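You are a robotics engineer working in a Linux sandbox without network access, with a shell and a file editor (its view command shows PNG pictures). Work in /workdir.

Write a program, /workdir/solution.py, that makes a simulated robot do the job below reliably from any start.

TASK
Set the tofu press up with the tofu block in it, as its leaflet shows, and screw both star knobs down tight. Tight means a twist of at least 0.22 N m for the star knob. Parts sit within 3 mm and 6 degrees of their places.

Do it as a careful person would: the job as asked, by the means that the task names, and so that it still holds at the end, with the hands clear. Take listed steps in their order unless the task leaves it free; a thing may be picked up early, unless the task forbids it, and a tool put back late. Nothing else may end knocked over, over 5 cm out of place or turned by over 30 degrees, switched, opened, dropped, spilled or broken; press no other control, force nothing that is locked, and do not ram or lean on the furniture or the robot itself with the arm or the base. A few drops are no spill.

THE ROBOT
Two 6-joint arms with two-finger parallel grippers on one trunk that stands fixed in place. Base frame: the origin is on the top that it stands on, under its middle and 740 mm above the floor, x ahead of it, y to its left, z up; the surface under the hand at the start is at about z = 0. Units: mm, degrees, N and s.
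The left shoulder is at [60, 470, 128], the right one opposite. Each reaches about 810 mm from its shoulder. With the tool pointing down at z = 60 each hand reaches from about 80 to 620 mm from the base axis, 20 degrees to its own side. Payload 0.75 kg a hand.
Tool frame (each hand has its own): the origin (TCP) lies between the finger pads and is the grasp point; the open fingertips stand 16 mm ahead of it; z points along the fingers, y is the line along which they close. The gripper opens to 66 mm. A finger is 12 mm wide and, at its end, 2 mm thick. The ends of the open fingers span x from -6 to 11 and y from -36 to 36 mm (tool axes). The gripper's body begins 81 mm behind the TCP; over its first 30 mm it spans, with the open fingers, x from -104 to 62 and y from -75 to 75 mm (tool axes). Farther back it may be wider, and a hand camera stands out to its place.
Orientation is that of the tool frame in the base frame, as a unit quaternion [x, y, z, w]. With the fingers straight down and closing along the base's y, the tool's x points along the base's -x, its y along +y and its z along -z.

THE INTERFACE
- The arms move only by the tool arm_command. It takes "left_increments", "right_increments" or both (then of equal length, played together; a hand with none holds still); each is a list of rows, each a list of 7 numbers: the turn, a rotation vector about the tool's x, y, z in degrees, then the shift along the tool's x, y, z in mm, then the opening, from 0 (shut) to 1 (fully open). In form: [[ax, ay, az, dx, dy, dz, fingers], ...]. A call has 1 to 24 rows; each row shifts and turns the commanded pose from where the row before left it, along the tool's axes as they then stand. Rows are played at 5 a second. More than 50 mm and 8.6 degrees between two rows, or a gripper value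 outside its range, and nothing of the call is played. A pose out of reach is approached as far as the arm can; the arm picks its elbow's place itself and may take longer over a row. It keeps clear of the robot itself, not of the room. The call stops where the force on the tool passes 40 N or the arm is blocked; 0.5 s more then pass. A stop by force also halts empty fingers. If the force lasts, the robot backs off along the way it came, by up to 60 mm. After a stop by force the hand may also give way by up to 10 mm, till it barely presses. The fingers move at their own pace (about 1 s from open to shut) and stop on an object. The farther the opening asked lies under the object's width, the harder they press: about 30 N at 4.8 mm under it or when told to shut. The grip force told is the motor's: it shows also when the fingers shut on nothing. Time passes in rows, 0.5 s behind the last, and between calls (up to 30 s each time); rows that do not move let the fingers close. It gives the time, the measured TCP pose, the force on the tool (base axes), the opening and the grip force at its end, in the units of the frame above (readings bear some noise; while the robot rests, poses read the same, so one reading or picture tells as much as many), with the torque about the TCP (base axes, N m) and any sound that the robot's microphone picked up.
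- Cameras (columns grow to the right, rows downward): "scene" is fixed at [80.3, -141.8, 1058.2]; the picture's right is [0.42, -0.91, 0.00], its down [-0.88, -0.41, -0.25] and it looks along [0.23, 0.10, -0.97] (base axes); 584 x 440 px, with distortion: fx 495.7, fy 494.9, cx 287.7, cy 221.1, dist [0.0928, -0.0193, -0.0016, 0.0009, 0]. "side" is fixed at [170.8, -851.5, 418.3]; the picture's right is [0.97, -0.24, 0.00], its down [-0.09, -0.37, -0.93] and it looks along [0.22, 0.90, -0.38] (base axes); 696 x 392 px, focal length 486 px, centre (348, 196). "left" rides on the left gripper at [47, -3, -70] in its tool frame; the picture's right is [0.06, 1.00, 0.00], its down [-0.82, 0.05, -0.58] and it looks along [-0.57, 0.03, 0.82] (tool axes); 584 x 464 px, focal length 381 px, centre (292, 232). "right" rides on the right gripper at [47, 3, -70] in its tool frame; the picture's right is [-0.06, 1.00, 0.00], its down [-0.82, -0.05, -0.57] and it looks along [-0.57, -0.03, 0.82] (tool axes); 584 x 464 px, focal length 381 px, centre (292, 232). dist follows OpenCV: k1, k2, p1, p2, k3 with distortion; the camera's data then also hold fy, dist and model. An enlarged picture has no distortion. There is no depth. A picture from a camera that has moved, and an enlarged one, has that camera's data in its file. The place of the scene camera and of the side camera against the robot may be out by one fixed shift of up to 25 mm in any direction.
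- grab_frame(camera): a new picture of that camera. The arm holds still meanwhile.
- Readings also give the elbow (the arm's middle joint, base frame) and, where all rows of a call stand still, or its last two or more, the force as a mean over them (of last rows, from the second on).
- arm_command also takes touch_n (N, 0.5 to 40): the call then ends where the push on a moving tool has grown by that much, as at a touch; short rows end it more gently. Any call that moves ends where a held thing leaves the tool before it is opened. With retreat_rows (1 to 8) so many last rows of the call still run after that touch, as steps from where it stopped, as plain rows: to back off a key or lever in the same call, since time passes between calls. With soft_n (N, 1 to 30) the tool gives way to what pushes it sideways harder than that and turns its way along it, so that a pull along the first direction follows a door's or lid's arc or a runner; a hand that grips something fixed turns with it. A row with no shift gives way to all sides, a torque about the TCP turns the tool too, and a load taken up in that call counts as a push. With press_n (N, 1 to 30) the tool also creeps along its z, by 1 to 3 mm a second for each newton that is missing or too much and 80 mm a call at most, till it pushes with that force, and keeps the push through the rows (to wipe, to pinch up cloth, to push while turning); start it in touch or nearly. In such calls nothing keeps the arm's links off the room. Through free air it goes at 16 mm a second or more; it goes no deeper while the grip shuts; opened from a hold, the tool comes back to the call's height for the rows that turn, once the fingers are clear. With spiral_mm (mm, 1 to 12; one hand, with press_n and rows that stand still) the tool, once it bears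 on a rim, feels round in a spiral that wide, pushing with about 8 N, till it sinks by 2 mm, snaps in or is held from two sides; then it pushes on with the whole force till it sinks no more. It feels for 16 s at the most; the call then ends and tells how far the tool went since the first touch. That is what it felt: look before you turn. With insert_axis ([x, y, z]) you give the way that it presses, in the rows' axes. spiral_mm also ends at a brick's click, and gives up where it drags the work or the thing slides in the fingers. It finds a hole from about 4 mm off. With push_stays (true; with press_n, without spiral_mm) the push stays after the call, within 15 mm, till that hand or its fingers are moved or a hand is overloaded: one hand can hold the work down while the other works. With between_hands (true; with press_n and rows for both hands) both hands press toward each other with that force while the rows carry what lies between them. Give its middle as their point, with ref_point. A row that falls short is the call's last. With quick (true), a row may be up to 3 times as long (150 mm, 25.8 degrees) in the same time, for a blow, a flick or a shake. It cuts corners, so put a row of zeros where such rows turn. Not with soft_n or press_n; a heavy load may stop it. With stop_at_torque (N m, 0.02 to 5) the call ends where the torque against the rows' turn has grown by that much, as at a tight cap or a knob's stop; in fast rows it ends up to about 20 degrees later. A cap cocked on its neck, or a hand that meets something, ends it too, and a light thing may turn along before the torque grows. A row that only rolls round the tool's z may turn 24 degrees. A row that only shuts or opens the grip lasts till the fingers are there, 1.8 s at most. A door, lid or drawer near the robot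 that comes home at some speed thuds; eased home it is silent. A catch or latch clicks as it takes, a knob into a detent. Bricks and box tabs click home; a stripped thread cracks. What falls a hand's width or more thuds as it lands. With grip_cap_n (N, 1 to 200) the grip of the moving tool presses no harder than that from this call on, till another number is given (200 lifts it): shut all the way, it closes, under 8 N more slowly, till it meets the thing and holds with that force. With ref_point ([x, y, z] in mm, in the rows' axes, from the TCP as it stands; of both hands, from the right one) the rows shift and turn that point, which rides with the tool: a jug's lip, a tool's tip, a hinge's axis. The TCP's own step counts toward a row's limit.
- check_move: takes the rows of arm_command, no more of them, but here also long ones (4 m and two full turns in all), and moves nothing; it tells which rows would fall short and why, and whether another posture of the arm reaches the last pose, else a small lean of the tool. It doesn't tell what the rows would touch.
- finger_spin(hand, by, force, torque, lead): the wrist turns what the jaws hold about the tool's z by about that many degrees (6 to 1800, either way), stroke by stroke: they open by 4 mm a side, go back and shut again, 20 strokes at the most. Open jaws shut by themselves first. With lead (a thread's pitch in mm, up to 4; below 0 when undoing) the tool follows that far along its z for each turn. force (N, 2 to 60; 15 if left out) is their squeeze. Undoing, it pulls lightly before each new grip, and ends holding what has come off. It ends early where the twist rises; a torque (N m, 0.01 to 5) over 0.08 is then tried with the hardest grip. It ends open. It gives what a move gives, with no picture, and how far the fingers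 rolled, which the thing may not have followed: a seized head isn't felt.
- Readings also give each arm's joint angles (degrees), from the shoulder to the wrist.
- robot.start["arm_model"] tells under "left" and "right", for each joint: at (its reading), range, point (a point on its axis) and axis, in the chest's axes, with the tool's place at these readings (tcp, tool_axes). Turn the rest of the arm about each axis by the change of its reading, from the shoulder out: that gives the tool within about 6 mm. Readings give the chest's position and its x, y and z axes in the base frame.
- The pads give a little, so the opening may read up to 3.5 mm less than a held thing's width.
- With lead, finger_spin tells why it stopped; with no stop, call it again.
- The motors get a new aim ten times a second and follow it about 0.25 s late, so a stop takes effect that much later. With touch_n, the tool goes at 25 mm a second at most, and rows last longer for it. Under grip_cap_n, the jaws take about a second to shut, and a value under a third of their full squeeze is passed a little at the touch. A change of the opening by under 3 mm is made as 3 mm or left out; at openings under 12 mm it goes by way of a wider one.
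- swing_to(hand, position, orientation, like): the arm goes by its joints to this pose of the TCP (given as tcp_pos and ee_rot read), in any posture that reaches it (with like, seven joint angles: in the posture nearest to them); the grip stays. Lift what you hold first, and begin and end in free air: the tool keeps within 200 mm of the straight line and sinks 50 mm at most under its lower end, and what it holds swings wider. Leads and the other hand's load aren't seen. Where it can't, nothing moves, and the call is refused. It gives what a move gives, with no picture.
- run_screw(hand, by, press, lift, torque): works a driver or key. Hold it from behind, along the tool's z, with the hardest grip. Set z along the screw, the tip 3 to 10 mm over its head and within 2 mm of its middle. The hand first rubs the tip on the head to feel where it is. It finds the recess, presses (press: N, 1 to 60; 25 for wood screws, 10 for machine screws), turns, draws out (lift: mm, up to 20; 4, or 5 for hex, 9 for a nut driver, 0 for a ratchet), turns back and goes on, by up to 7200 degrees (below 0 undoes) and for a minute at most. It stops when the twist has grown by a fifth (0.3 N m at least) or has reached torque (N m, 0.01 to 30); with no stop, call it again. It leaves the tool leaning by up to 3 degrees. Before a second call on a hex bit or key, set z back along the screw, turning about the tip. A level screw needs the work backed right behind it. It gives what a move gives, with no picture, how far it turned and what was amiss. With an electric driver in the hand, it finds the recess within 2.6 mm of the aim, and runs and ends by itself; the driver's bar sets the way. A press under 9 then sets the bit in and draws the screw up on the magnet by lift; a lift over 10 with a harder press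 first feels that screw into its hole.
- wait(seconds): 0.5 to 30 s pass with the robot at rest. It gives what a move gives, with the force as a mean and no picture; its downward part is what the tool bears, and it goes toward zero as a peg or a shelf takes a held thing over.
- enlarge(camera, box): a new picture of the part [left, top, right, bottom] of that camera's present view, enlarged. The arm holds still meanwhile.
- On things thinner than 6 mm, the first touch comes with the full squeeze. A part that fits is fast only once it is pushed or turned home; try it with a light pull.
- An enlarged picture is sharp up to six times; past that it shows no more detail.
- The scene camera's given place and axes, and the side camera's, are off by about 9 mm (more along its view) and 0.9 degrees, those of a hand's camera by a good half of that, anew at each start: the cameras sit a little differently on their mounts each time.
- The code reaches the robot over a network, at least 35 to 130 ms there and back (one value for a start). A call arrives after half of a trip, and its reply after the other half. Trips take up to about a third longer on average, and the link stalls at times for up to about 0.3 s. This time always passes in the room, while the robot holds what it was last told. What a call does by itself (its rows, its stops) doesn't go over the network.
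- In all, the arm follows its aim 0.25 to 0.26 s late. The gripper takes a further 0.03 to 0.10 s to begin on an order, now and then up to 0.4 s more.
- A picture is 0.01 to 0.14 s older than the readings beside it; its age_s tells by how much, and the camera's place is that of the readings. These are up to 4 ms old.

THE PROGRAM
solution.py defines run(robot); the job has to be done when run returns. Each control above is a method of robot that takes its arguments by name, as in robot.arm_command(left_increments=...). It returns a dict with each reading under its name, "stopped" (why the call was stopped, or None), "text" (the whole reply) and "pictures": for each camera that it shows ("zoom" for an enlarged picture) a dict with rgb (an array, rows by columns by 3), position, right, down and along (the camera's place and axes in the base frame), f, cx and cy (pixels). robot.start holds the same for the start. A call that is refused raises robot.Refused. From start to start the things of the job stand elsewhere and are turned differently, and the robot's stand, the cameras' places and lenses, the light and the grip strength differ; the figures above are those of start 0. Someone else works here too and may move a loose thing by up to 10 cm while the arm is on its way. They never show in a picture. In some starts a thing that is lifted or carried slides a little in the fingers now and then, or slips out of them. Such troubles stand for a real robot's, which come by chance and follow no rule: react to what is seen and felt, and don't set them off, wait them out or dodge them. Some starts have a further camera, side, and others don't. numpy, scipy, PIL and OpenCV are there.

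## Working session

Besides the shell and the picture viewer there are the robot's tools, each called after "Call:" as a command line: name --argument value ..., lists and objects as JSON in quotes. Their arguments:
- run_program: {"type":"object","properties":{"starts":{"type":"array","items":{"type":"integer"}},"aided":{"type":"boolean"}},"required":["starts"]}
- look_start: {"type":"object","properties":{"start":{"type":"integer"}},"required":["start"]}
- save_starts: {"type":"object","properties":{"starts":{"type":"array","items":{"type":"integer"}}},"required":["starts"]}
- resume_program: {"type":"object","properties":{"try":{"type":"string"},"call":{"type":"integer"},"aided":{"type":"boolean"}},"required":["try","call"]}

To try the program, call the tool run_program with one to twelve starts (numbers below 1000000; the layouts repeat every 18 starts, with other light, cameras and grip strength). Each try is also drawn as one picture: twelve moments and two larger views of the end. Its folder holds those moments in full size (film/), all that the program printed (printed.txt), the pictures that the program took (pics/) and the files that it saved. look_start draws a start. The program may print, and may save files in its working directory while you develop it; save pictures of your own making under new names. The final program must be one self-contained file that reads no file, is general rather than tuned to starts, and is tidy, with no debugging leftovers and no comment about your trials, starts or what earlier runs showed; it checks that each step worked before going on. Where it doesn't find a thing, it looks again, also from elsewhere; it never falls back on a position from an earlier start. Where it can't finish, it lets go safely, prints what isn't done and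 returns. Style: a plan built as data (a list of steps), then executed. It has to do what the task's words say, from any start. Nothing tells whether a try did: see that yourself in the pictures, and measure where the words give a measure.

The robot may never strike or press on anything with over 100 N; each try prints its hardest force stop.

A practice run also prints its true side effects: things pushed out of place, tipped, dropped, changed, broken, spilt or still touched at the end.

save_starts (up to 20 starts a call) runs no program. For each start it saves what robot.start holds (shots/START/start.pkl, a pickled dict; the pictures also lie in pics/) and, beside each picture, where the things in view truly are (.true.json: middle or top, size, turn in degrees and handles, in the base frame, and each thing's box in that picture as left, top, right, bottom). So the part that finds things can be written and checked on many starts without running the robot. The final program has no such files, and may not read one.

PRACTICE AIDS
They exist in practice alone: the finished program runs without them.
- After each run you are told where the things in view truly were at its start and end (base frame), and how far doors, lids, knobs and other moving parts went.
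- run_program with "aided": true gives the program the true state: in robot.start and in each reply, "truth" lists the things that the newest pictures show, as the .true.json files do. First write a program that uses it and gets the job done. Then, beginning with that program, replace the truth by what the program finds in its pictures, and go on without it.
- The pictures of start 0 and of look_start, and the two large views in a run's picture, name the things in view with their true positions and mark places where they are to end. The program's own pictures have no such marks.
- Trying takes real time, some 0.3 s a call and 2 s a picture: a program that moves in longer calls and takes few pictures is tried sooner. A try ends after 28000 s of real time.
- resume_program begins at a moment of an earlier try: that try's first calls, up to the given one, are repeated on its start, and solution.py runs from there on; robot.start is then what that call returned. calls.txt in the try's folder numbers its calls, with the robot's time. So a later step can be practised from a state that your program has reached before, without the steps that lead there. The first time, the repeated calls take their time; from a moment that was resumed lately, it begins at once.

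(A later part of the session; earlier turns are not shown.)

Call:
run_program --starts '[131,132,133,134,135,136,137,138,139,140,141,142]' --aided true

```text
start 131: the program ran to its end; ended at 1870 s after 1485 calls; force stops 0; side effects: none; picture: runs/077_start131/film.png
truly, at the start (base frame, mm): press base middle [404.0, -25.0, 66.0], turned 110.0 degrees; drip pan middle [390.0, 219.0, 11.0], turned -56.0 degrees; draining grid middle [152.0, 69.0, 19.0], turned 53.0 degrees; tofu block middle [251.0, 395.0, 25.0], turned -92.0 degrees; pressing board middle [544.0, -301.0, 17.0], turned -168.0 degrees; steel collar middle [282.0, -213.0, 4.0], turned -35.0 degrees; spacer sleeve middle [232.0, -147.0, 12.0], turned -4.0 degrees; steel collar middle [231.0, -61.0, 4.0], turned -114.0 degrees; spacer sleeve middle [393.0, -386.0, 12.0], turned 155.0 degrees; star knob middle [288.0, -326.0, 11.0], turned 100.0 degrees; star knob middle [363.0, -254.0, 11.0], turned -127.0 degrees; tofu dish middle [251.0, 395.0, 5.0], turned -92.0 degrees
truly, at the end (base frame, mm): press base middle [403.0, -24.0, 66.0], turned 110.0 degrees; drip pan middle [403.0, -24.0, 31.0], turned -70.0 degrees; draining grid middle [403.0, -24.0, 43.0], turned -69.0 degrees; tofu block middle [404.0, -25.0, 53.0], turned -70.0 degrees; pressing board middle [404.0, -25.0, 91.0], turned -70.0 degrees; steel collar middle [373.0, 60.0, 92.0], turned -16.0 degrees; spacer sleeve middle [436.0, -108.0, 108.0], turned -13.0 degrees; steel collar middle [436.0, -109.0, 92.0], turned -161.0 degrees; spacer sleeve middle [373.0, 60.0, 108.0], turned -130.0 degrees; star knob middle [372.0, 60.0, 130.0], turned 152.0 degrees; star knob middle [435.0,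 -108.0, 130.0], turned -153.0 degrees; tofu dish middle [251.0, 395.0, 5.0], turned -92.0 degrees; salt pot middle [307.0, -790.0, 21.0], turned -90.0 degrees; juice glass middle [397.0, -790.0, 43.0], turned -90.0 degrees

start 132: the program ran to its end; ended at 1286 s after 1101 calls; force stops 0; side effects: none; picture: runs/077_start132/film.png
truly, at the start (base frame, mm): press base middle [297.0, -48.0, 66.0], turned -13.0 degrees; drip pan middle [397.0, 185.0, 11.0], turned -176.0 degrees; draining grid middle [200.0, 155.0, 19.0], turned -39.0 degrees; tofu block middle [339.0, 407.0, 25.0], turned -79.0 degrees; pressing board middle [427.0, -333.0, 17.0], turned -74.0 degrees; steel collar middle [531.0, -331.0, 4.0], turned -117.0 degrees; spacer sleeve middle [380.0, -168.0, 12.0], turned 85.0 degrees; steel collar middle [129.0, -114.0, 4.0], turned 4.0 degrees; spacer sleeve middle [188.0, -187.0, 12.0], turned -56.0 degrees; star knob middle [280.0, -272.0, 11.0], turned -69.0 degrees; star knob middle [217.0, -401.0, 11.0], turned -49.0 degrees; tofu dish middle [339.0, 407.0, 5.0], turned -79.0 degrees; light switch rocker middle [733.0, 400.0, 453.0], turned to 7.0 degrees (shut -7.0, open 7.0)
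truly, at the end (base frame, mm): press base middle [297.0, -51.0, 66.0], turned -14.0 degrees; drip pan middle [297.0, -51.0, 31.0], turned -14.0 degrees; draining grid middle [296.0, -52.0, 43.0], turned -14.0 degrees; tofu block middle [299.0, -52.0, 53.0], turned -14.0 degrees; pressing board middle [297.0, -52.0, 91.0], turned 166.0 degrees; steel collar middle [385.0, -73.0, 92.0], turned -112.0 degrees; spacer sleeve middle [384.0, -73.0, 108.0], turned 95.0 degrees; steel collar middle [210.0, -31.0, 92.0], turned -7.0 degrees; spacer sleeve middle [210.0, -30.0, 108.0], turned -33.0 degrees; star knob middle [384.0, -73.0, 130.0], turned -70.0 degrees; star knob middle [210.0, -30.0, 130.0], turned 4.0 degrees; tofu dish middle [339.0, 407.0, 5.0], turned -79.0 degrees; salt pot middle [307.0, -840.0, 21.0], turned -90.0 degrees
truly, parts that move: light switch rocker turns from -7 (shut) to 7 (open) degrees: 7 at the start, 7 to 7 on the way, 7 at the end

start 133: the program ran to its end; ended at 1335 s after 1091 calls; force stops 0; side effects: none; picture: runs/077_start133/film.png
truly, at the start (base frame, mm): press base middle [174.0, 41.0, 66.0], turned -94.0 degrees; drip pan middle [273.0, 316.0, 11.0], turned -89.0 degrees; draining grid middle [39.0, 274.0, 19.0], turned -88.0 degrees; tofu block middle [296.0, 503.0, 25.0], turned -100.0 degrees; pressing board middle [321.0, -139.0, 17.0], turned -91.0 degrees; steel collar middle [196.0, -221.0, 4.0], turned -57.0 degrees; spacer sleeve middle [301.0, -321.0, 12.0], turned 109.0 degrees; steel collar middle [61.0, -90.0, 4.0], turned 163.0 degrees; spacer sleeve middle [291.0, 143.0, 12.0], turned 121.0 degrees; star knob middle [202.0, -405.0, 11.0], turned -18.0 degrees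; star knob middle [421.0, -249.0, 11.0], turned -74.0 degrees; tofu press leaflet middle [527.0, 63.0, 133.0], turned -91.0 degrees
truly, at the end (base frame, mm): press base middle [174.0, 41.0, 66.0], turned -94.0 degrees; drip pan middle [174.0, 42.0, 31.0], turned -94.0 degrees; draining grid middle [174.0, 41.0, 43.0], turned -94.0 degrees; tofu block middle [173.0, 40.0, 53.0], turned 85.0 degrees; pressing board middle [174.0, 40.0, 91.0], turned -94.0 degrees; steel collar middle [167.0, -50.0, 92.0], turned -22.0 degrees; spacer sleeve middle [167.0, -49.0, 108.0], turned 162.0 degrees; steel collar middle [181.0, 130.0, 92.0], turned 100.0 degrees; spacer sleeve middle [181.0, 130.0, 108.0], turned 73.0 degrees; star knob middle [167.0, -49.0, 130.0], turned -4.0 degrees; star knob middle [181.0, 131.0, 130.0], turned -85.0 degrees; tofu dish middle [296.0, 503.0, 5.0], turned -100.0 degrees; juice glass middle [297.0, -740.0, 43.0], turned -90.0 degrees; salt pot middle [207.0, -740.0, 21.0], turned -90.0 degrees; oil cruet middle [317.0, -840.0, 46.0], turned -90.0 degrees

start 134: the program ran to its end; ended at 1355 s after 1049 calls; force stops 0; side effects: none; picture: runs/077_start134/film.png
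truly, at the start (base frame, mm): press base middle [335.0, 62.0, 66.0], turned -86.0 degrees; drip pan middle [377.0, 301.0, 11.0], turned -54.0 degrees; draining grid middle [155.0, 258.0, 19.0], turned -3.0 degrees; tofu block middle [392.0, 486.0, 25.0], turned -91.0 degrees; pressing board middle [508.0, -257.0, 17.0], turned 179.0 degrees; steel collar middle [205.0, 135.0, 4.0], turned 21.0 degrees; spacer sleeve middle [276.0, -262.0, 12.0], turned -111.0 degrees; steel collar middle [185.0, 67.0, 4.0], turned 135.0 degrees; spacer sleeve middle [301.0, -164.0, 12.0], turned 85.0 degrees; star knob middle [182.0, -150.0, 11.0], turned -116.0 degrees; star knob middle [361.0, -134.0, 11.0], turned 137.0 degrees; tofu press leaflet middle [621.0, 33.0, 133.0], turned -87.0 degrees
truly, at the end (base frame, mm): press base middle [334.0, 62.0, 66.0], turned -86.0 degrees; drip pan middle [334.0, 62.0, 31.0], turned -86.0 degrees; draining grid middle [336.0, 63.0, 43.0], turned -85.0 degrees; tofu block middle [334.0, 63.0, 53.0], turned 94.0 degrees; pressing board middle [335.0, 61.0, 91.0], turned -86.0 degrees; steel collar middle [329.0, 151.0, 92.0], turned 118.0 degrees; spacer sleeve middle [329.0, 151.0, 108.0], turned -42.0 degrees; steel collar middle [341.0, -28.0, 92.0], turned 125.0 degrees; spacer sleeve middle [341.0, -28.0, 108.0], turned 110.0 degrees; star knob middle [328.0, 152.0, 130.0], turned -80.0 degrees; star knob middle [340.0, -28.0, 130.0], turned 118.0 degrees; tofu dish middle [392.0, 486.0, 5.0], turned -91.0 degrees; salt pot middle [307.0, -740.0, 21.0], turned -90.0 degrees; pepper shaker middle [237.0, -840.0, 31.0], turned -90.0 degrees
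truly, parts that move: light switch rocker turns from -7 (shut) to 7 (open) degrees: 7 at the start, 7 to 7 on the way, 7 at the end

start 135: the program ran to its end; ended at 1385 s after 1061 calls; force stops 0; side effects: none; picture: runs/077_start135/film.png
truly, at the start (base frame, mm): press base middle [333.0, 94.0, 66.0], turned 93.0 degrees; drip pan middle [342.0, 300.0, 11.0], turned -90.0 degrees; draining grid middle [116.0, 195.0, 19.0], turned 64.0 degrees; tofu block middle [273.0, 468.0, 25.0], turned -97.0 degrees; pressing board middle [360.0, -215.0, 17.0], turned -97.0 degrees; steel collar middle [14.0, -196.0, 4.0], turned 104.0 degrees; spacer sleeve middle [239.0, -118.0, 12.0], turned 136.0 degrees; steel collar middle [209.0, -62.0, 4.0], turned 87.0 degrees; spacer sleeve middle [127.0, 80.0, 12.0], turned -124.0 degrees; star knob middle [264.0, -401.0, 11.0], turned -154.0 degrees; star knob middle [223.0, -285.0, 11.0], turned 42.0 degrees; tofu press leaflet middle [534.0, 48.0, 133.0], turned -90.0 degrees; tofu dish middle [273.0, 468.0, 5.0], turned -97.0 degrees
truly, at the end (base frame, mm): press base middle [331.0, 94.0, 66.0], turned 92.0 degrees; drip pan middle [332.0, 94.0, 31.0], turned -88.0 degrees; draining grid middle [331.0, 96.0, 43.0], turned 92.0 degrees; tofu block middle [332.0, 93.0, 53.0], turned 92.0 degrees; pressing board middle [331.0, 93.0, 91.0], turned -87.0 degrees; steel collar middle [327.0, 183.0, 92.0], turned 103.0 degrees; spacer sleeve middle [335.0, 3.0, 108.0], turned 140.0 degrees; steel collar middle [334.0, 3.0, 92.0], turned 118.0 degrees; spacer sleeve middle [327.0, 183.0, 108.0], turned -113.0 degrees; star knob middle [335.0, 4.0, 130.0], turned -127.0 degrees; star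 knob middle [328.0, 184.0, 130.0], turned 104.0 degrees; tofu dish middle [274.0, 468.0, 5.0], turned -97.0 degrees; juice glass middle [297.0, -740.0, 43.0], turned -90.0 degrees; salt pot middle [207.0, -740.0, 21.0], turned -90.0 degrees; oil cruet middle [317.0, -840.0, 46.0], turned -90.0 degrees; pepper shaker middle [137.0, -840.0, 31.0], turned -90.0 degrees

start 136: the program ran to its end; ended at 1480 s after 1188 calls; force stops 0; side effects: none; picture: runs/077_start136/film.png
truly, at the start (base frame, mm): press base middle [223.0, 10.0, 66.0], turned 76.0 degrees; drip pan middle [277.0, 260.0, 11.0], turned 179.0 degrees; draining grid middle [74.0, 250.0, 19.0], turned 145.0 degrees; tofu block middle [269.0, 453.0, 25.0], turned -120.0 degrees; pressing board middle [399.0, -330.0, 17.0], turned -12.0 degrees; steel collar middle [199.0, -269.0, 4.0], turned 71.0 degrees; spacer sleeve middle [168.0, -316.0, 12.0], turned 62.0 degrees; steel collar middle [33.0, -185.0, 4.0], turned -155.0 degrees; spacer sleeve middle [88.0, -115.0, 12.0], turned 42.0 degrees; star knob middle [355.0, -88.0, 11.0], turned 87.0 degrees; star knob middle [206.0, -454.0, 11.0], turned 139.0 degrees; tofu dish middle [269.0, 453.0, 5.0], turned -120.0 degrees
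truly, at the end (base frame, mm): press base middle [223.0, 10.0, 66.0], turned 77.0 degrees; drip pan middle [223.0, 11.0, 31.0], turned 77.0 degrees; draining grid middle [223.0, 10.0, 43.0], turned 77.0 degrees; tofu block middle [223.0, 10.0, 53.0], turned 76.0 degrees; pressing board middle [224.0, 11.0, 91.0], turned 76.0 degrees; steel collar middle [202.0, -76.0, 92.0], turned 89.0 degrees; spacer sleeve middle [202.0, -76.0, 108.0], turned 78.0 degrees; steel collar middle [243.0, 97.0, 92.0], turned 133.0 degrees; spacer sleeve middle [243.0, 97.0, 108.0], turned 25.0 degrees; star knob middle [244.0, 98.0, 130.0], turned 178.0 degrees; star knob middle [202.0, -77.0, 130.0], turned 145.0 degrees; tofu dish middle [269.0, 453.0, 5.0], turned -120.0 degrees; juice glass middle [297.0, -790.0, 43.0], turned -90.0 degrees; salt pot middle [207.0, -790.0, 21.0], turned -90.0 degrees

start 137: the program ran to its end; ended at 1224 s after 986 calls; force stops 0; side effects: none; picture: runs/077_start137/film.png
truly, at the start (base frame, mm): press base middle [254.0, 87.0, 66.0], turned 98.0 degrees; drip pan middle [439.0, 309.0, 11.0], turned 91.0 degrees; draining grid middle [237.0, 286.0, 19.0], turned 180.0 degrees; tofu block middle [320.0, 487.0, 25.0], turned -102.0 degrees; pressing board middle [435.0, -205.0, 17.0], turned -94.0 degrees; steel collar middle [121.0, -14.0, 4.0], turned -79.0 degrees; spacer sleeve middle [423.0, 170.0, 12.0], turned -65.0 degrees; steel collar middle [239.0, -76.0, 4.0], turned 72.0 degrees; spacer sleeve middle [255.0, -203.0, 12.0], turned 39.0 degrees; star knob middle [325.0, -291.0, 11.0], turned 112.0 degrees; star knob middle [425.0, 45.0, 11.0], turned 177.0 degrees; tofu press leaflet middle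 [624.0, 93.0, 133.0], turned -92.0 degrees; tofu dish middle [320.0, 487.0, 5.0], turned -102.0 degrees
truly, at the end (base frame, mm): press base middle [254.0, 87.0, 66.0], turned 98.0 degrees; drip pan middle [254.0, 87.0, 31.0], turned 98.0 degrees; draining grid middle [253.0, 88.0, 43.0], turned 98.0 degrees; tofu block middle [254.0, 87.0, 53.0], turned 98.0 degrees; pressing board middle [255.0, 87.0, 91.0], turned -82.0 degrees; steel collar middle [243.0, 176.0, 92.0], turned -115.0 degrees; spacer sleeve middle [242.0, 176.0, 108.0], turned -90.0 degrees; steel collar middle [266.0, -2.0, 92.0], turned 40.0 degrees; spacer sleeve middle [267.0, -1.0, 108.0], turned 46.0 degrees; star knob middle [266.0, -2.0, 130.0], turned 116.0 degrees; star knob middle [242.0, 176.0, 130.0], turned 152.0 degrees; tofu dish middle [320.0, 487.0, 5.0], turned -102.0 degrees; salt pot middle [307.0, -740.0, 21.0], turned -90.0 degrees; juice glass middle [397.0, -740.0, 43.0], turned -90.0 degrees; pepper shaker middle [237.0, -840.0, 31.0], turned -90.0 degrees

start 138: the program ran to its end; ended at 1510 s after 1325 calls; force stops 0; side effects: none; picture: runs/077_start138/film.png
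truly, at the start (base frame, mm): press base middle [373.0, -27.0, 66.0], turned 179.0 degrees; drip pan middle [408.0, 230.0, 11.0], turned -15.0 degrees; draining grid middle [163.0, 209.0, 19.0], turned -108.0 degrees; tofu block middle [248.0, 421.0, 25.0], turned -90.0 degrees; pressing board middle [258.0, -329.0, 17.0], turned 55.0 degrees; steel collar middle [423.0, -317.0, 4.0], turned 90.0 degrees; spacer sleeve middle [180.0, 64.0, 12.0], turned 35.0 degrees; steel collar middle [430.0, -173.0, 4.0], turned 19.0 degrees; spacer sleeve middle [230.0, -3.0, 12.0], turned -105.0 degrees; star knob middle [164.0, -16.0, 11.0], turned 110.0 degrees; star knob middle [214.0, -110.0, 11.0], turned -126.0 degrees; tofu press leaflet middle [622.0, 105.0, 133.0], turned -87.0 degrees; tofu dish middle [248.0, 421.0, 5.0], turned -90.0 degrees
truly, at the end (base frame, mm): press base middle [375.0, -33.0, 66.0], turned 176.0 degrees; drip pan middle [376.0, -33.0, 31.0], turned -5.0 degrees; draining grid middle [376.0, -34.0, 43.0], turned 176.0 degrees; tofu block middle [376.0, -34.0, 53.0], turned 176.0 degrees; pressing board middle [376.0, -33.0, 91.0], turned -4.0 degrees; steel collar middle [285.0, -26.0, 92.0], turned 128.0 degrees; spacer sleeve middle [286.0, -27.0, 108.0], turned 7.0 degrees; steel collar middle [464.0, -40.0, 92.0], turned -24.0 degrees; spacer sleeve middle [464.0, -40.0, 108.0], turned -75.0 degrees; star knob middle [465.0, -40.0, 130.0], turned 80.0 degrees; star knob middle [285.0, -27.0, 130.0], turned -163.0 degrees; tofu dish middle [248.0, 421.0, 5.0], turned -90.0 degrees; salt pot middle [307.0, -790.0, 21.0], turned -90.0 degrees; juice glass middle [397.0, -790.0, 43.0], turned -90.0 degrees

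start 139: the program ran to its end; ended at 1442 s after 1175 calls; force stops 0; side effects: none; picture: runs/077_start139/film.png
truly, at the start (base frame, mm): press base middle [286.0, 25.0, 66.0], turned -7.0 degrees; drip pan middle [382.0, 229.0, 11.0], turned -120.0 degrees; draining grid middle [229.0, 364.0, 19.0], turned 81.0 degrees; tofu block middle [379.0, 446.0, 25.0], turned -80.0 degrees; pressing board middle [526.0, -348.0, 17.0], turned 168.0 degrees; steel collar middle [327.0, -389.0, 4.0], turned 176.0 degrees; spacer sleeve middle [209.0, -262.0, 12.0], turned 149.0 degrees; steel collar middle [122.0, -252.0, 4.0], turned 111.0 degrees; spacer sleeve middle [185.0, -176.0, 12.0], turned 20.0 degrees; star knob middle [283.0, -156.0, 11.0], turned -25.0 degrees; star knob middle [376.0, -225.0, 11.0], turned -11.0 degrees; tofu press leaflet middle [600.0, 92.0, 133.0], turned -91.0 degrees
truly, at the end (base frame, mm): press base middle [287.0, 28.0, 66.0], turned -3.0 degrees; drip pan middle [288.0, 28.0, 31.0], turned -3.0 degrees; draining grid middle [288.0, 28.0, 43.0], turned 178.0 degrees; tofu block middle [288.0, 28.0, 53.0], turned -2.0 degrees; pressing board middle [287.0, 28.0, 91.0], turned -2.0 degrees; steel collar middle [376.0, 25.0, 92.0], turned -101.0 degrees; spacer sleeve middle [198.0, 32.0, 108.0], turned -164.0 degrees; steel collar middle [198.0, 31.0, 92.0], turned 135.0 degrees; spacer sleeve middle [376.0, 24.0, 108.0], turned -42.0 degrees; star knob middle [197.0, 32.0, 130.0], turned -3.0 degrees; star knob middle [377.0, 24.0, 130.0], turned 43.0 degrees; tofu dish middle [379.0, 446.0, 5.0], turned -80.0 degrees; salt pot middle [307.0, -790.0, 21.0], turned -90.0 degrees; juice glass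 middle [397.0, -790.0, 43.0], turned -90.0 degrees; pepper shaker middle [237.0, -890.0, 31.0], turned -90.0 degrees

start 140: the program ran to its end; ended at 1377 s after 1074 calls; force stops 0; side effects: none; picture: runs/077_start140/film.png
truly, at the start (base frame, mm): press base middle [331.0, 53.0, 66.0], turned -87.0 degrees; drip pan middle [146.0, 156.0, 11.0], turned -132.0 degrees; draining grid middle [369.0, 273.0, 19.0], turned -29.0 degrees; tofu block middle [416.0, 473.0, 25.0], turned -127.0 degrees; pressing board middle [554.0, -283.0, 17.0], turned 18.0 degrees; steel collar middle [177.0, -8.0, 4.0], turned -172.0 degrees; spacer sleeve middle [96.0, -45.0, 12.0], turned 72.0 degrees; steel collar middle [59.0, -333.0, 4.0], turned 157.0 degrees; spacer sleeve middle [97.0, 10.0, 12.0], turned -100.0 degrees; star knob middle [215.0, -335.0, 11.0], turned -103.0 degrees; star knob middle [286.0, -298.0, 11.0], turned 52.0 degrees; tofu press leaflet middle [576.0, 65.0, 133.0], turned -90.0 degrees; tofu dish middle [416.0, 473.0, 5.0], turned -127.0 degrees
truly, at the end (base frame, mm): press base middle [331.0, 53.0, 66.0], turned -87.0 degrees; drip pan middle [331.0, 53.0, 31.0], turned -87.0 degrees; draining grid middle [330.0, 54.0, 43.0], turned -87.0 degrees; tofu block middle [330.0, 54.0, 53.0], turned 93.0 degrees; pressing board middle [332.0, 52.0, 91.0], turned 93.0 degrees; steel collar middle [336.0, -38.0, 92.0], turned -174.0 degrees; spacer sleeve middle [335.0, -37.0, 108.0], turned 6.0 degrees; steel collar middle [327.0, 143.0, 92.0], turned 178.0 degrees; spacer sleeve middle [327.0, 142.0, 108.0], turned -12.0 degrees; star knob middle [326.0, 143.0, 130.0], turned -54.0 degrees; star knob middle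 [335.0, -37.0, 130.0], turned 60.0 degrees; salt pot middle [257.0, -740.0, 21.0], turned -90.0 degrees; juice glass middle [347.0, -740.0, 43.0], turned -90.0 degrees; tofu dish middle [416.0, 473.0, 5.0], turned -127.0 degrees; pepper shaker middle [187.0, -840.0, 31.0], turned -90.0 degrees; oil cruet middle [367.0, -840.0, 46.0], turned -90.0 degrees
truly, parts that move: light switch rocker turns from -7 (shut) to 7 (open) degrees: 7 at the start, 7 to 7 on the way, 7 at the end

start 141: the program ran to its end; ended at 1316 s after 1031 calls; force stops 0; side effects: none; picture: runs/077_start141/film.png
truly, at the start (base frame, mm): press base middle [319.0, 90.0, 66.0], turned -89.0 degrees; drip pan middle [413.0, 319.0, 11.0], turned -85.0 degrees; draining grid middle [121.0, 135.0, 19.0], turned 8.0 degrees; tofu block middle [217.0, 375.0, 25.0], turned -122.0 degrees; pressing board middle [388.0, -184.0, 17.0], turned -75.0 degrees; steel collar middle [246.0, -88.0, 4.0], turned -36.0 degrees; spacer sleeve middle [430.0, 93.0, 12.0], turned -82.0 degrees; steel collar middle [121.0, -182.0, 4.0], turned 171.0 degrees; spacer sleeve middle [166.0, 22.0, 12.0], turned -71.0 degrees; star knob middle [198.0, -206.0, 11.0], turned -5.0 degrees; star knob middle [295.0, -342.0, 11.0], turned 140.0 degrees; tofu press leaflet middle [569.0, 10.0, 133.0], turned -90.0 degrees; tofu dish middle [217.0, 375.0, 5.0], turned -122.0 degrees
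truly, at the end (base frame, mm): press base middle [319.0, 91.0, 66.0], turned -89.0 degrees; drip pan middle [319.0, 91.0, 31.0], turned -90.0 degrees; draining grid middle [320.0, 90.0, 43.0], turned -89.0 degrees; tofu block middle [318.0, 91.0, 53.0], turned 90.0 degrees; pressing board middle [319.0, 91.0, 91.0], turned -89.0 degrees; steel collar middle [318.0, 180.0, 92.0], turned -20.0 degrees; spacer sleeve middle [320.0, 1.0, 108.0], turned -89.0 degrees; steel collar middle [320.0, 1.0, 92.0], turned 149.0 degrees; spacer sleeve middle [318.0, 181.0, 108.0], turned -28.0 degrees; star knob middle [318.0, 181.0, 130.0], turned 30.0 degrees; star knob middle [320.0, 1.0, 130.0], turned 160.0 degrees; tofu dish middle [217.0, 375.0, 5.0], turned -122.0 degrees; salt pot middle [257.0, -740.0, 21.0], turned -90.0 degrees; juice glass middle [347.0, -740.0, 43.0], turned -90.0 degrees; pepper shaker middle [187.0, -840.0, 31.0], turned -90.0 degrees; oil cruet middle [367.0, -840.0, 46.0], turned -90.0 degrees

start 142: the program ran to its end; ended at 1785 s after 1266 calls; force stops 0; side effects: none; picture: runs/077_start142/film.png
truly, at the start (base frame, mm): press base middle [241.0, 85.0, 66.0], turned -2.0 degrees; drip pan middle [327.0, 327.0, 11.0], turned -110.0 degrees; draining grid middle [42.0, 269.0, 19.0], turned -89.0 degrees; tofu block middle [225.0, 505.0, 25.0], turned -95.0 degrees; pressing board middle [322.0, -228.0, 17.0], turned -92.0 degrees; steel collar middle [84.0, -66.0, 4.0], turned 81.0 degrees; spacer sleeve middle [219.0, -196.0, 12.0], turned 67.0 degrees; steel collar middle [483.0, -280.0, 4.0], turned 70.0 degrees; spacer sleeve middle [313.0, -37.0, 12.0], turned 122.0 degrees; star knob middle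 [172.0, -141.0, 11.0], turned -152.0 degrees; star knob middle [28.0, -267.0, 11.0], turned 97.0 degrees; tofu press leaflet middle [520.0, 42.0, 133.0], turned -89.0 degrees
truly, at the end (base frame, mm): press base middle [241.0, 87.0, 66.0], turned -1.0 degrees; drip pan middle [242.0, 87.0, 31.0], turned -1.0 degrees; draining grid middle [242.0, 87.0, 43.0], turned -1.0 degrees; tofu block middle [242.0, 88.0, 53.0], turned 180.0 degrees; pressing board middle [241.0, 86.0, 91.0], turned -1.0 degrees; steel collar middle [331.0, 85.0, 92.0], turned -129.0 degrees; spacer sleeve middle [151.0, 87.0, 108.0], turned 40.0 degrees; steel collar middle [151.0, 88.0, 92.0], turned 108.0 degrees; spacer sleeve middle [331.0, 85.0, 108.0], turned 134.0 degrees; star knob middle [331.0, 86.0, 130.0], turned -130.0 degrees; star knob middle [151.0, 88.0, 130.0], turned 41.0 degrees; tofu dish middle [225.0, 505.0, 5.0], turned -95.0 degrees; juice glass middle [297.0, -740.0, 43.0], turned -90.0 degrees; salt pot middle [207.0, -740.0, 21.0], turned -90.0 degrees; oil cruet middle [317.0, -840.0, 46.0], turned -90.0 degrees; pepper shaker middle [137.0, -840.0, 31.0], turned -90.0 degrees
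truly, parts that move: light switch rocker turns from -7 (shut) to 7 (open) degrees: 7 at the start, 7 to 7 on the way, 7 at the end
```

```bash
cd /workdir && python3 ev.py 077 | cut -c1-420; grep "== \|Setback\|^# hold\|CONFIRM" runs/077_start131/fits.txt | sed 's/  */ /g' | cut -c1-140
```

```text
077_start131 DONE [sleeve 2.3 dz0.4 y0 t0] [collar 2.3 dz0.4 y0 t0] calls 1482 home 0 felt 0 | 2:draining grid does not sit right; 2:drip pan has been dragged off its place; 2:draining grid does not sit right
077_start132 DONE [block 2.2 dz0.4 y0 t0] calls 1098 home 0 felt 0 | 1:drip pan is not where it was
077_start133 DONE calls 1088 home 0 felt 0 | 
077_start134 DONE [grid 2.2 dz0.4 y1 t0] calls 1046 home 0 felt 0 | 
077_start135 DONE calls 1058 home 0 felt 1 | 
077_start136 DONE calls 1185 home 0 felt 0 | 4:pressing board slipped out of fingers; 8:spacer sleeve is not where it was; 11:star knob is not where it was
077_start137 DONE calls 983 home 0 felt 2 | 
077_start138 DONE calls 1322 home 0 felt 0 | 7:fingers missed spacer sleeve
077_start139 DONE calls 1172 home 0 felt 0 | 4:pressing board is not where it was
077_start140 DONE calls 1071 home 0 felt 0 | 
077_start141 DONE calls 1028 home 0 felt 0 | 
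077_start142 DONE calls 1263 home 0 felt 1 | 13:star knob is not tight on its seat
# == 0 find the parts call 0 cpu 1
# == 1 put the drip pan into the frame call 57 cpu 12
# hold drip pan left 2.11 [38. 50.5 8.5] 180.0 lean 6 
# CONFIRM drip pan 2 [0.31 0.34 0.01 0.29] [-0.33 0.07]
# == 2 put the draining grid into the pan call 109 cpu 21
# hold draining grid right 4.53 [-56.6 0. 19. ] 0.0 lean -12 
# CONFIRM draining grid 4 [2.11 0.24 0.33 0.1 ] [1.45 1.67]
# Setback: the draining grid does not sit right
# hold draining grid right 6.89 [-56.6 0. 19. ] 180.0 lean 0 
# CONFIRM below drip pan [False, False] [0.29 0.33 0.03 0.28]
# Setback: the drip pan has been dragged off its place
# hold drip pan left 3.73 [38. 50.5 8.5] 180.0 lean 6 
# CONFIRM drip pan 2 [ 1.22 -0.09 0.23 0.21] [-0.73 -0.47]
# == 2 put the draining grid into the pan call 382 cpu 72
# hold draining grid right 3.76 [56.6 0. 19. ] 180.0 lean -12 
# CONFIRM below drip pan [False, True] [ 1.09 -0.12 0.07 0.17]
# CONFIRM draining grid 4 [2.59 0.44 0.07 0.15] [-1.35 -1.95]
# Setback: the draining grid does not sit right
# hold draining grid right 6.19 [-56.6 0. 19. ] 0.0 lean -12 
# CONFIRM below drip pan [False, True] [ 1.02 -0.13 0.16 0.15]
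# CONFIRM draining grid 2 [1.97 0.62 0.15 0.05] [-0.99 -1.14]
# == 3 put the tofu on the grid call 532 cpu 101
# hold tofu block left 4.26 [ 0. 0. 15.] 180.0 lean 12 
# CONFIRM tofu block 2 [1.4 0.74 0.36 0.85] [ 0.38 -0.98]
# == 4 put the pressing board on the rods call 610 cpu 105
# hold pressing board right 2.51 [ 0. 0. 17.] 0.0 lean 18 
# CONFIRM pressing board 2 [0.91 0.26 0.06 0.11] [ 0.22 -0.71]
# == 5 put a steel collar on the first rod call 697 cpu 112
# hold steel collar right 1.07 [0. 0. 1.] 90.0 lean 6 
# CONFIRM steel collar True [ 0.62 -0.39 0. 0.69] [0.13 0.45]
# == 6 put a steel collar on the second rod call 751 cpu 116
# hold steel collar right 0.19 [0. 0. 1.] 59.99999999999999 lean 0 ('relay', array([230., 0.]))
# hold steel collar left 0.99 [0. 0. 1.] 270.0 lean 6 
# CONFIRM steel collar True [ 0.57 -0.2 0. 0.53] [-0.45 -0.55]
# == 7 put a spacer sleeve on the first rod call 840 cpu 131
# hold spacer sleeve right 1.29 [0. 0. 7.] 59.99999999999999 lean 6 
# CONFIRM spacer sleeve True [ 0.23 -0.1 0. 0.31] [-0.08 0.11]
# == 8 put a spacer sleeve on the second rod call 896 cpu 135
# hold spacer sleeve right 0.18 [0. 0. 7.] 29.999999999999996 lean 0 ('relay', array([230., 0.]))
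# hold spacer sleeve left 1.38 [0. 0. 7.] 239.99999999999997 lean 6 
# CONFIRM spacer sleeve True [0.74 0.29 0. 0.2 ] [0.98 0.16]
# == 9 put a star knob on the first rod call 984 cpu 152
# hold star knob right 0.4 [0. 0. 8.] 36.0 lean 6 
# CONFIRM star knob True [ 0.31 -0.69 0. 0.63] [-0.31 0.86]
# == 10 run the first knob down to its sleeve call 1033 cpu 156
# == 11 put a star knob on the second rod call 1159 cpu 166
# hold star knob right 3.25 [0. 0. 8.] 324.0 lean 24 
# CONFIRM star knob True [ 0.28 -0.5 0. 0.64] [-0.58 0.54]
# == 12 run the second knob down to its sleeve call 1214 cpu 171
# == 13 screw the first knob tight call 1335 cpu 178
# == 14 screw the second knob tight call 1405 cpu 184
# == 15 take the hands away call 1482 cpu 194
```

```bash
cd /workdir && awk '/== 2 put/{p=1} /== 3 put/{p=0} p' runs/077_start131/fits.txt | sed 's/  */ /g; s/\[ /[/g; s/ \]/]/g; s/draining //; s/drip //' | awk '/hold/{n++} n==1 || n==4' | grep -v "^fit.* base ok" | cut -c1-150 | head -70
```

```text
# hold grid right 4.53 [-56.6 0. 19.] 0.0 lean -12 
fit051 right grid ok sh 0.86 n 296 sur 0.8 rot [-0.04 0.04 -0.02] pos [0.8 0.4 -0.65] TRUE-est [-0. -1. 1.] tilt 0
# grip grid 31.0 200 [-60.13 -0.43 23.07] [-1.6 -2.6 3.]
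fit052 right grid ok sh 0.93 n 151 sur 0.6 rot [0.56 0.37 -0.44] pos [0.26 -0.28 1.03] TRUE-est [-1. -1. 0.] tilt 2
# load [-59.83 -0.3 22.22] 1.8 31.0
fit055 left grid ok sh 0.81 n 348 sur 1.0 rot [0.19 -0.53 -0.14] pos [0.66 0.11 -0.69] TRUE-est [-1. -0. 0.] tilt 1
fit056 right grid ok sh 0.57 n 134 sur 12.0 rot [0.62 0.25 0.22] pos [-0.68 1.17 -0.29] TRUE-est [0. -2. 0.] tilt 1
# load [-61.35 -0.32 22.4] 0.6 31.0
fit059 left grid ok sh 0.82 n 366 sur 2.9 rot [-0.51 -0.44 -0.17] pos [0.72 -1.73 0.3] TRUE-est [-1. -0. -0.] tilt 1
fit060 right grid ok sh 0.59 n 140 sur 18.7 rot [0.61 0.29 0.22] pos [-0.98 1.55 -0.02] TRUE-est [-0. -2. 0.] tilt 1
# load [-61.17 -0.1 22.17] 0.3 31.0
fit063 left grid ok sh 0.85 n 308 sur 0.6 rot [-0.36 -0.15 -0.11] pos [0.68 -0.92 -0.48] TRUE-est [-1. -1. 0.] tilt 1
fit064 right grid ok sh 0.74 n 96 sur 2.3 rot [-0.25 -0.13 -0.13] pos [0.23 -0.25 0.22] TRUE-est [-1. -0. -0.] tilt 1
# load [-60.09 -0.34 22.53] 0.7 31.0
# NOTE hover 5 [-0.15 -0.15 -0.08 0.78 -0.28 -0.03] [3.2 4.6 1.]
fit067 left grid ok sh 0.83 n 245 sur 0.4 rot [0.01 -0.03 -0.04] pos [0.54 -0.57 0.02] TRUE-est [-1. 0. -0.] tilt 0
fit068 right grid ok sh 0.55 n 139 sur 18.1 rot [0.67 0.33 0.23] pos [-0.97 1.44 0.19] TRUE-est [-0. -1. -0.] tilt 0
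# load [-61.06 -0.02 21.77] 0.7 31.0
# NOTE seen [-0.66 -0.32 -0.38 1.2 -1.17 -0.17]
# NOTE hover 14 [-0. 0.07 0.1 -0.39 -0.26 -0.39] [3.6 2.8 1.8]
fit071 left grid ok sh 0.80 n 248 sur 1.6 rot [0.3 0.15 -0.27] pos [0.97 -0.68 0.28] TRUE-est [-2. 0. -0.] tilt 0
fit072 right grid ok sh 0.81 n 94 sur 0.9 rot [-0.15 -0.12 0.05] pos [0.11 -0.2 -0.04] TRUE-est [-1. 0. -0.] tilt 0
# load [-60.24 -0.35 21.49] 0.1 31.0
# NOTE seen [-0.17 -0.02 0.35 -0.89 0.65 -0.48]
# NOTE hover 12 [-0.12 0.18 -0.08 -0.2 -0.26 -2.02] [2. 2.2 0.6]
fit075 left grid ok sh 0.80 n 246 sur 1.3 rot [0.26 0.24 -0.24] pos [0.69 0.03 0.04] TRUE-est [-1. 0. 0.] tilt 0
fit076 right grid ok sh 0.58 n 132 sur 8.2 rot [0.53 0.2 0.21] pos [-0.52 0.83 -0.08] TRUE-est [0. -1. 0.] tilt 0
# load [-61.21 -0.36 20.91] 0.7 31.0
# NOTE seen [-0.74 -0.21 -0.06 0.17 -0.96 -1.65]
# NOTE hover 2 [-0.45 0.04 0.24 -0.52 0.04 -1.34] [1.1 1.9 0.2]
fit079 left grid ok sh 0.81 n 246 sur 1.5 rot [-0.44 -0.11 -0.05] pos [1.03 -1.01 -0.36] TRUE-est [-1. -0. -0.] tilt 0
fit080 right grid ok sh 0.71 n 94 sur 1.5 rot [-0.23 -0.11 -0.08] pos [0.21 -0.36 -0.1] TRUE-est [-1. -0. -0.] tilt 0
# load [-60.17 -0.55 21.46] 0.3 31.0
# NOTE seen [0.16 0.25 0.41 -1.26 0.95 -1.73]
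fit082 left grid ok sh 0.80 n 294 sur 0.7 rot [0.27 0.1 -0.06] pos [1.32 -0.79 -0.09] TRUE-est [-2. 0. 0.] tilt 0
fit084 right grid ok sh 0.82 n 436 sur 6.5 rot [-0.26 0.05 0.07] pos [-1.17 0.31 -0.21] TRUE-est [-1. -0. 0.] tilt 0
fit086 right grid ok sh 0.94 n 232 sur 4.2 rot [-0.16 -0.12 0.08] pos [0.36 0.22 0.07] TRUE-est [-1. -1. -0.] tilt 0
fit088 right grid ok sh 0.93 n 385 sur 7.4 rot [-0.06 0.01 0.22] pos [-0.46 -0.04 -0.32] TRUE-est [-1. -0. 0.] tilt 0
# CONFIRM grid 4 [2.11 0.24 0.33 0.1] [1.45 1.67]
# Setback: the grid does not sit right
fit090 scene pressing board ok sh 0.97 n 200 sur 0.1 rot [-0.02 -0.02 -0.02] pos [0.15 -0.14 -0.47] TRUE-est [-1. 2. 0.] tilt 0
fit091 scene tofu block ok sh 0.81 n 140 sur 0.4 rot [0.05 -0.1 -0.06] pos [-0.21 -0.22 0.31] TRUE-est [-0. -1. -0.] tilt 0 [98.0, 56.0, 42.0]
fit092 scene star knob ok sh 0.82 n 57 sur 0.0 rot [0. 0. 0.2] pos [0.09 -0.07 -0.38] TRUE-est [-2. 1. 1.] tilt 0
fit093 scene star knob ok sh 0.85 n 59 sur 0.1 rot [0.01 0. 0.35] pos [0.1 -0.08 -0.45] TRUE-est [-1. 2. 1.] tilt 0
fit094 scene steel collar ok sh 0.95 n 96 sur 0.0 rot [-0. -0. -0.33] pos [0.03 -0.07 -0.14] TRUE-est [-0. 1. 0.] tilt 0
fit095 scene steel collar ok sh 0.93 n 97 sur 0.0 rot [-0. -0. -0.44] pos [0.03 -0.11 -0.24] TRUE-est [0. 0. 0.] tilt 0
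fit096 scene spacer sleeve ok sh 0.97 n 76 sur 0.0 rot [-0.01 -0. -0.02] pos [-0.01 -0. 0.02] TRUE-est [-1. 0. -0.] tilt 0
fit097 scene spacer sleeve ok sh 0.90 n 71 sur 0.0 rot [-0.01 -0. -0.05] pos [-0.03 -0.01 0.01] TRUE-est [-1. 2. -0.] tilt 0
fit098 right grid ok sh 0.83 n 552 sur 0.4 rot [-0.13 0.06 -0.11] pos [-0.52 -0.88 -0.36] TRUE-est [-0. 0. 0.] tilt 0
# hold grid right 3.76 [56.6 0. 19.] 180.0 lean -12 
fit156 right grid ok sh 0.84 n 310 sur 3.1 rot [0.17 -0.02 0.04] pos [1.31 2.33 -0.42] TRUE-est [-1. -1. -1.] tilt 0
# grip grid 31.0 200 [-59.63 1.28 22.35] [0.2 2.1 3.8]
fit157 right grid ok sh 0.91 n 151 sur 0.3 rot [-0.23 -0.32 0.21] pos [-0.49 0.3 0.19] TRUE-est [0. -0. -1.] tilt 1
# load [-59.46 0.49 22.2] 1.3 31.0
fit160 left grid ok sh 0.83 n 320 sur 2.8 rot [0.36 0.18 0.34] pos [0.2 1.67 -0.97] TRUE-est [-2. -2. 1.] tilt 0
fit161 right grid ok sh 0.81 n 155 sur 15.9 rot [-0.01 0.07 -0.12] pos [0.71 -1.55 -0.27] TRUE-est [-2. -0. 1.] tilt 0
# load [-59.57 1.19 23.24] 0.5 31.0
fit162 left base BAD sh 0.78 n 423 sur 51.5 rot [-0.03 0.15 0.26] pos [-2. 2.07 0.4] TRUE-est [1. -2. -1.] tilt 0
fit163 left pan BAD sh 0.44 n 163 sur 3.8 rot [-0.02 0.12 0.42] pos [-1.81 2.09 -0.46] TRUE-est [1. -2. 0.] tilt 0
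fit165 right pan ok sh 0.90 n 109 sur 0.2 rot [-0.07 -0.02 0.19] pos [0.07 -0.12 -0.08] TRUE-est [-1. 0. -0.] tilt 0
# CONFIRM below pan [False, True] [1.09 -0.12 0.07 0.17]
fit168 left grid ok sh 0.82 n 322 sur 5.9 rot [0.11 -0.45 -0.06] pos [-0.26 -0.93 2.09] TRUE-est [-1. 1. -1.] tilt 1
fit169 right grid ok sh 0.70 n 153 sur 16.1 rot [-0.09 0.09 -0.03] pos [-1.11 1.16 -0.05] TRUE-est [-1. -0. -0.] tilt 1
# load [-59.25 0.66 21.75] 0.3 31.0
fit172 left grid ok sh 0.85 n 262 sur 1.2 rot [0.03 -0.32 -0.08] pos [0.16 -0.2 -0.82] TRUE-est [-1. 0. -1.] tilt 0
fit173 right grid ok sh 0.71 n 139 sur 15.4 rot [-0.51 -0.14 0.02] pos [0.75 -1.18 -0.74] TRUE-est [-2. 1. 0.] tilt 0
# load [-60.86 1.03 22.68] 0.3 31.0
# NOTE hover 12 [0.25 -0.29 -0.14 0.61 0.04 -0.23] [2.5 3.1 1.8]
fit176 left grid ok sh 0.79 n 195 sur 0.7 rot [0.38 -0.17 -0.05] pos [-0.08 0.55 0.13] TRUE-est [-2. 1. -0.] tilt 0
fit177 right grid ok sh 0.49 n 140 sur 7.9 rot [-0.47 -0.1 0.04] pos [0.39 -0.75 -0.64] TRUE-est [-2. 2. 0.] tilt 0
```

```bash
cd /workdir && awk '/== 7 put/{p=1} /== 8 put/{p=0} p' runs/077_start138/fits.txt | sed 's/  */ /g; s/\[ /[/g; s/ \]/]/g; s/spacer //' | grep -v "^fit.* scene\|down" | cut -c1-150 | head -24; ./kt 077_start142 260 | awk '/== 13/{p=1} /== 14/{p=0} p' | grep -v "^press" | sed 's/stopped in row.*measured one//; s/(35.. /(/g' | cut -c1-300
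```

```text
# == 7 put a sleeve on the first rod call 492 cpu 45
fit163 right sleeve ok sh 0.84 n 259 sur 0.6 rot [-0.08 0. -6.45] pos [-0.47 -0.46 -0.16] TRUE-est [-2. -1. 0.] tilt 0
# hold sleeve right 3.3 [0. 0. 7.] 90.0 lean 18 
fit164 right sleeve ok sh 0.89 n 339 sur 0.4 rot [-0.06 0.03 1.59] pos [0.47 -0.15 -0.19] TRUE-est [-3. -1. 0.] tilt 0
# grip sleeve 0.0 200 [4.86 -2.17 24.78] [1. 0.8 1.7]
# Setback: the fingers missed the sleeve
# candidate sleeve 0.97 [236.9 51.69] 0
fit171 right sleeve ok sh 0.80 n 302 sur 0.6 rot [-0.05 -0. -5.18] pos [0.17 -0.65 -0.42] TRUE-est [-2. -1. 0.] tilt 0
# hold sleeve right 3.47 [0. 0. 7.] 29.999999999999996 lean 24 
fit172 right sleeve ok sh 0.95 n 319 sur 0.9 rot [0.2 -0.06 0.62] pos [0.29 0.58 0.33] TRUE-est [-2. -2. -0.] tilt 0
# grip sleeve 18.7 200 [5.38 0.05 24.12] [-0.1 -2.8 0.6]
fit173 right sleeve ok sh 0.92 n 168 sur 0.1 rot [0.01 0.04 -0.] pos [0.16 -0.2 0.08] TRUE-est [-3. -1. 1.] tilt 1
# load [5.3 -0.23 24.07] 0.9 18.7
fit174 right base ok sh 0.97 n 40 sur 0.0 rot [-0.02 0.03 0.] pos [-0.3 -0.13 -0.08] TRUE-est [-2. -1. -0.] tilt 0
fit175 right pressing board ok sh 0.98 n 53 sur 0.2 rot [0.02 0.08 -0.08] pos [-0.09 0.07 -0.03] TRUE-est [-3. -1. 0.] tilt 0
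fit176 right base ok sh 0.69 n 115 sur 2.1 rot [-0.03 -0.06 -0.01] pos [-0.28 -0.6 0.83] TRUE-est [-2. -0. -1.] tilt 0
fit177 right sleeve ok sh 0.93 n 168 sur 0.0 rot [-0.01 0.03 0.] pos [-0.03 -0.03 -0.03] TRUE-est [-2. -1. -0.] tilt 0
# load [5.34 -0.23 24.08] 0.1 18.7
fit178 right base ok sh 0.91 n 34 sur 1.6 rot [-0. -0.02 -0.01] pos [0.26 -0.05 -0.02] TRUE-est [-2. -0. -0.] tilt 0
fit179 right pressing board ok sh 1.00 n 59 sur 0.3 rot [-0.02 -0. -0.05] pos [0.11 0.03 0.18] TRUE-est [-2. -1. 0.] tilt 0
fit180 right base ok sh 0.74 n 98 sur 1.9 rot [-0.01 -0.01 -0.01] pos [-0.05 -0.29 0.55] TRUE-est [-2. -0. -1.] tilt 0
fit181 right sleeve ok sh 0.93 n 168 sur 0.0 rot [-0.01 0.02 -0.] pos [0.01 0.01 -0.01] TRUE-est [-2. -1. 0.] tilt 0
# load [5.33 -0.23 24.09] 0.0 18.7
# over [0.01 -0. 0.19 -0.05 0.3 2.8]
# == 13 screw the first knob tight call 931 cpu 73
# stroke left 144.0 lean -0.0
after [-0.2 -2.02 -0.2] [-0.3 0.8 5.7]  T143 F -0.03  o0.2 z120.7 [240.7 83.61] -1.1 boa72 kno120 kno121 open [-0.2 -2.02 -0.1] [-1.6 2. -0.5]
after [-0.14 -0.58 -0.38] [-0.5 0.3 1.]  T144 F 0.0  o3.0 z120.3 [240.89 83.49] -1.2 boa72 kno120 kno121 open [0.57 -0.68 -0.29] [-0.6 0. 0.4]
after [0.06 -1.1 -0.81] [1.4 0.1 7.3]  T143 F -0.02  o0.5 z119.9 [240.79 83.32] -1.0 boa72 kno119 kno121 open [-0.05 -0.9 -0.72] [-1.3 2.3 -0.4]
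after [0.24 0.19 -0.46] [1. -0.6 0.5]  T143 F -0.02  o-0.1 z119.5 [240.75 83.01] -0.9 boa72 kno119 kno121 open [-0.26 -0.31 -0.66] [1.3 -1.2 1.8]
after [0.02 0.07 -0.52] [-0.7 -1.8 8.3]  T144 F -0.01  o1.2 z118.9 [240.67 83.16] -1.1 boa72 kno118 kno121 open [0.01 0.07 -0.43] [-1. 2.1 -1.4]
after [-0.42 -0.94 -0.18] [1. -0.8 4.7]  T143 F -0.02  o1.1 z118.5 [240.62 83.21] -1.0 boa72 kno118 kno121 open [-0.42 -0.94 -0.08] [-1.2 2.2 -0.4]
tight F 117.93 boa72 kno118 kno121
# Setback: the star knob is not tight on its seat
# stroke left -216.0 lean -0.0
T-216  0.05  o0.7 z117.6 [241.13 83.19] -1.3 boa72 kno118 kno121 open [1.2 -0.86 0.9] [-1.8 1. 0.]
T-215  0.02  o-0.4 z118.1 [241.4 83.11] -1.1 boa73 kno119 kno121 open [1.64 2.01 0.92] [3.2 -2.8 1.]
T-216  0.06  o-0.5 z118.5 [241.39 82.95] -0.8 boa74 kno120 kno121 open [2.39 1.73 1.17] [-0.5 0.8 -0.1]
T-215  -0.0  o-0.2 z119.1 [241.53 82.63] -0.6 boa74 kno121 kno121 open [-0. -0.11 1.99] [-0.7 0.5 -2.1]
T-215  0.04  o0.6 z120.1 [241.22 82.93] -0.9 boa74 kno121 kno121 open [1.34 1.1 1.04] [-0.8 0.5 -0.7]
# stroke left 144.0 lean -0.0
after [-0.83 -2.41 0.37] [-0.6 0.5 6.8]  T144 F -0.01  o-0.6 z121.0 [241.51 82.76] -0.9 boa69 kno121 kno121 open [-0.93 -2.41 0.47] [-1.9 2.2 -1.7]
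after [-0.48 -1.55 -0.72] [-2.5 4.3 0.7]  T143 F -0.06  o1.9 z120.8 [241.1 82.74] -0.7 boa69 kno120 kno121 open [-0.69 -3.14 -0.62] [0.7 -0.6 0.2]
after [-0.51 -1.32 -0.33] [0.4 1.7 0.3]  (0.04)(-0.27)(-0.27)(-0.29)(-0.32)(-0.28)(-0.29)(-0.36)(-0.64)T152 True -0.64  o1.7 z120.4 [241.19 83.1] -0.5 boa70 kno120 kno121 open [-0.71 -1.23 -0.21] [-2.2 2.1 -1.1]
(-0.29)(-0.64)tight True 119.29 boa74 kno120 kno121
```

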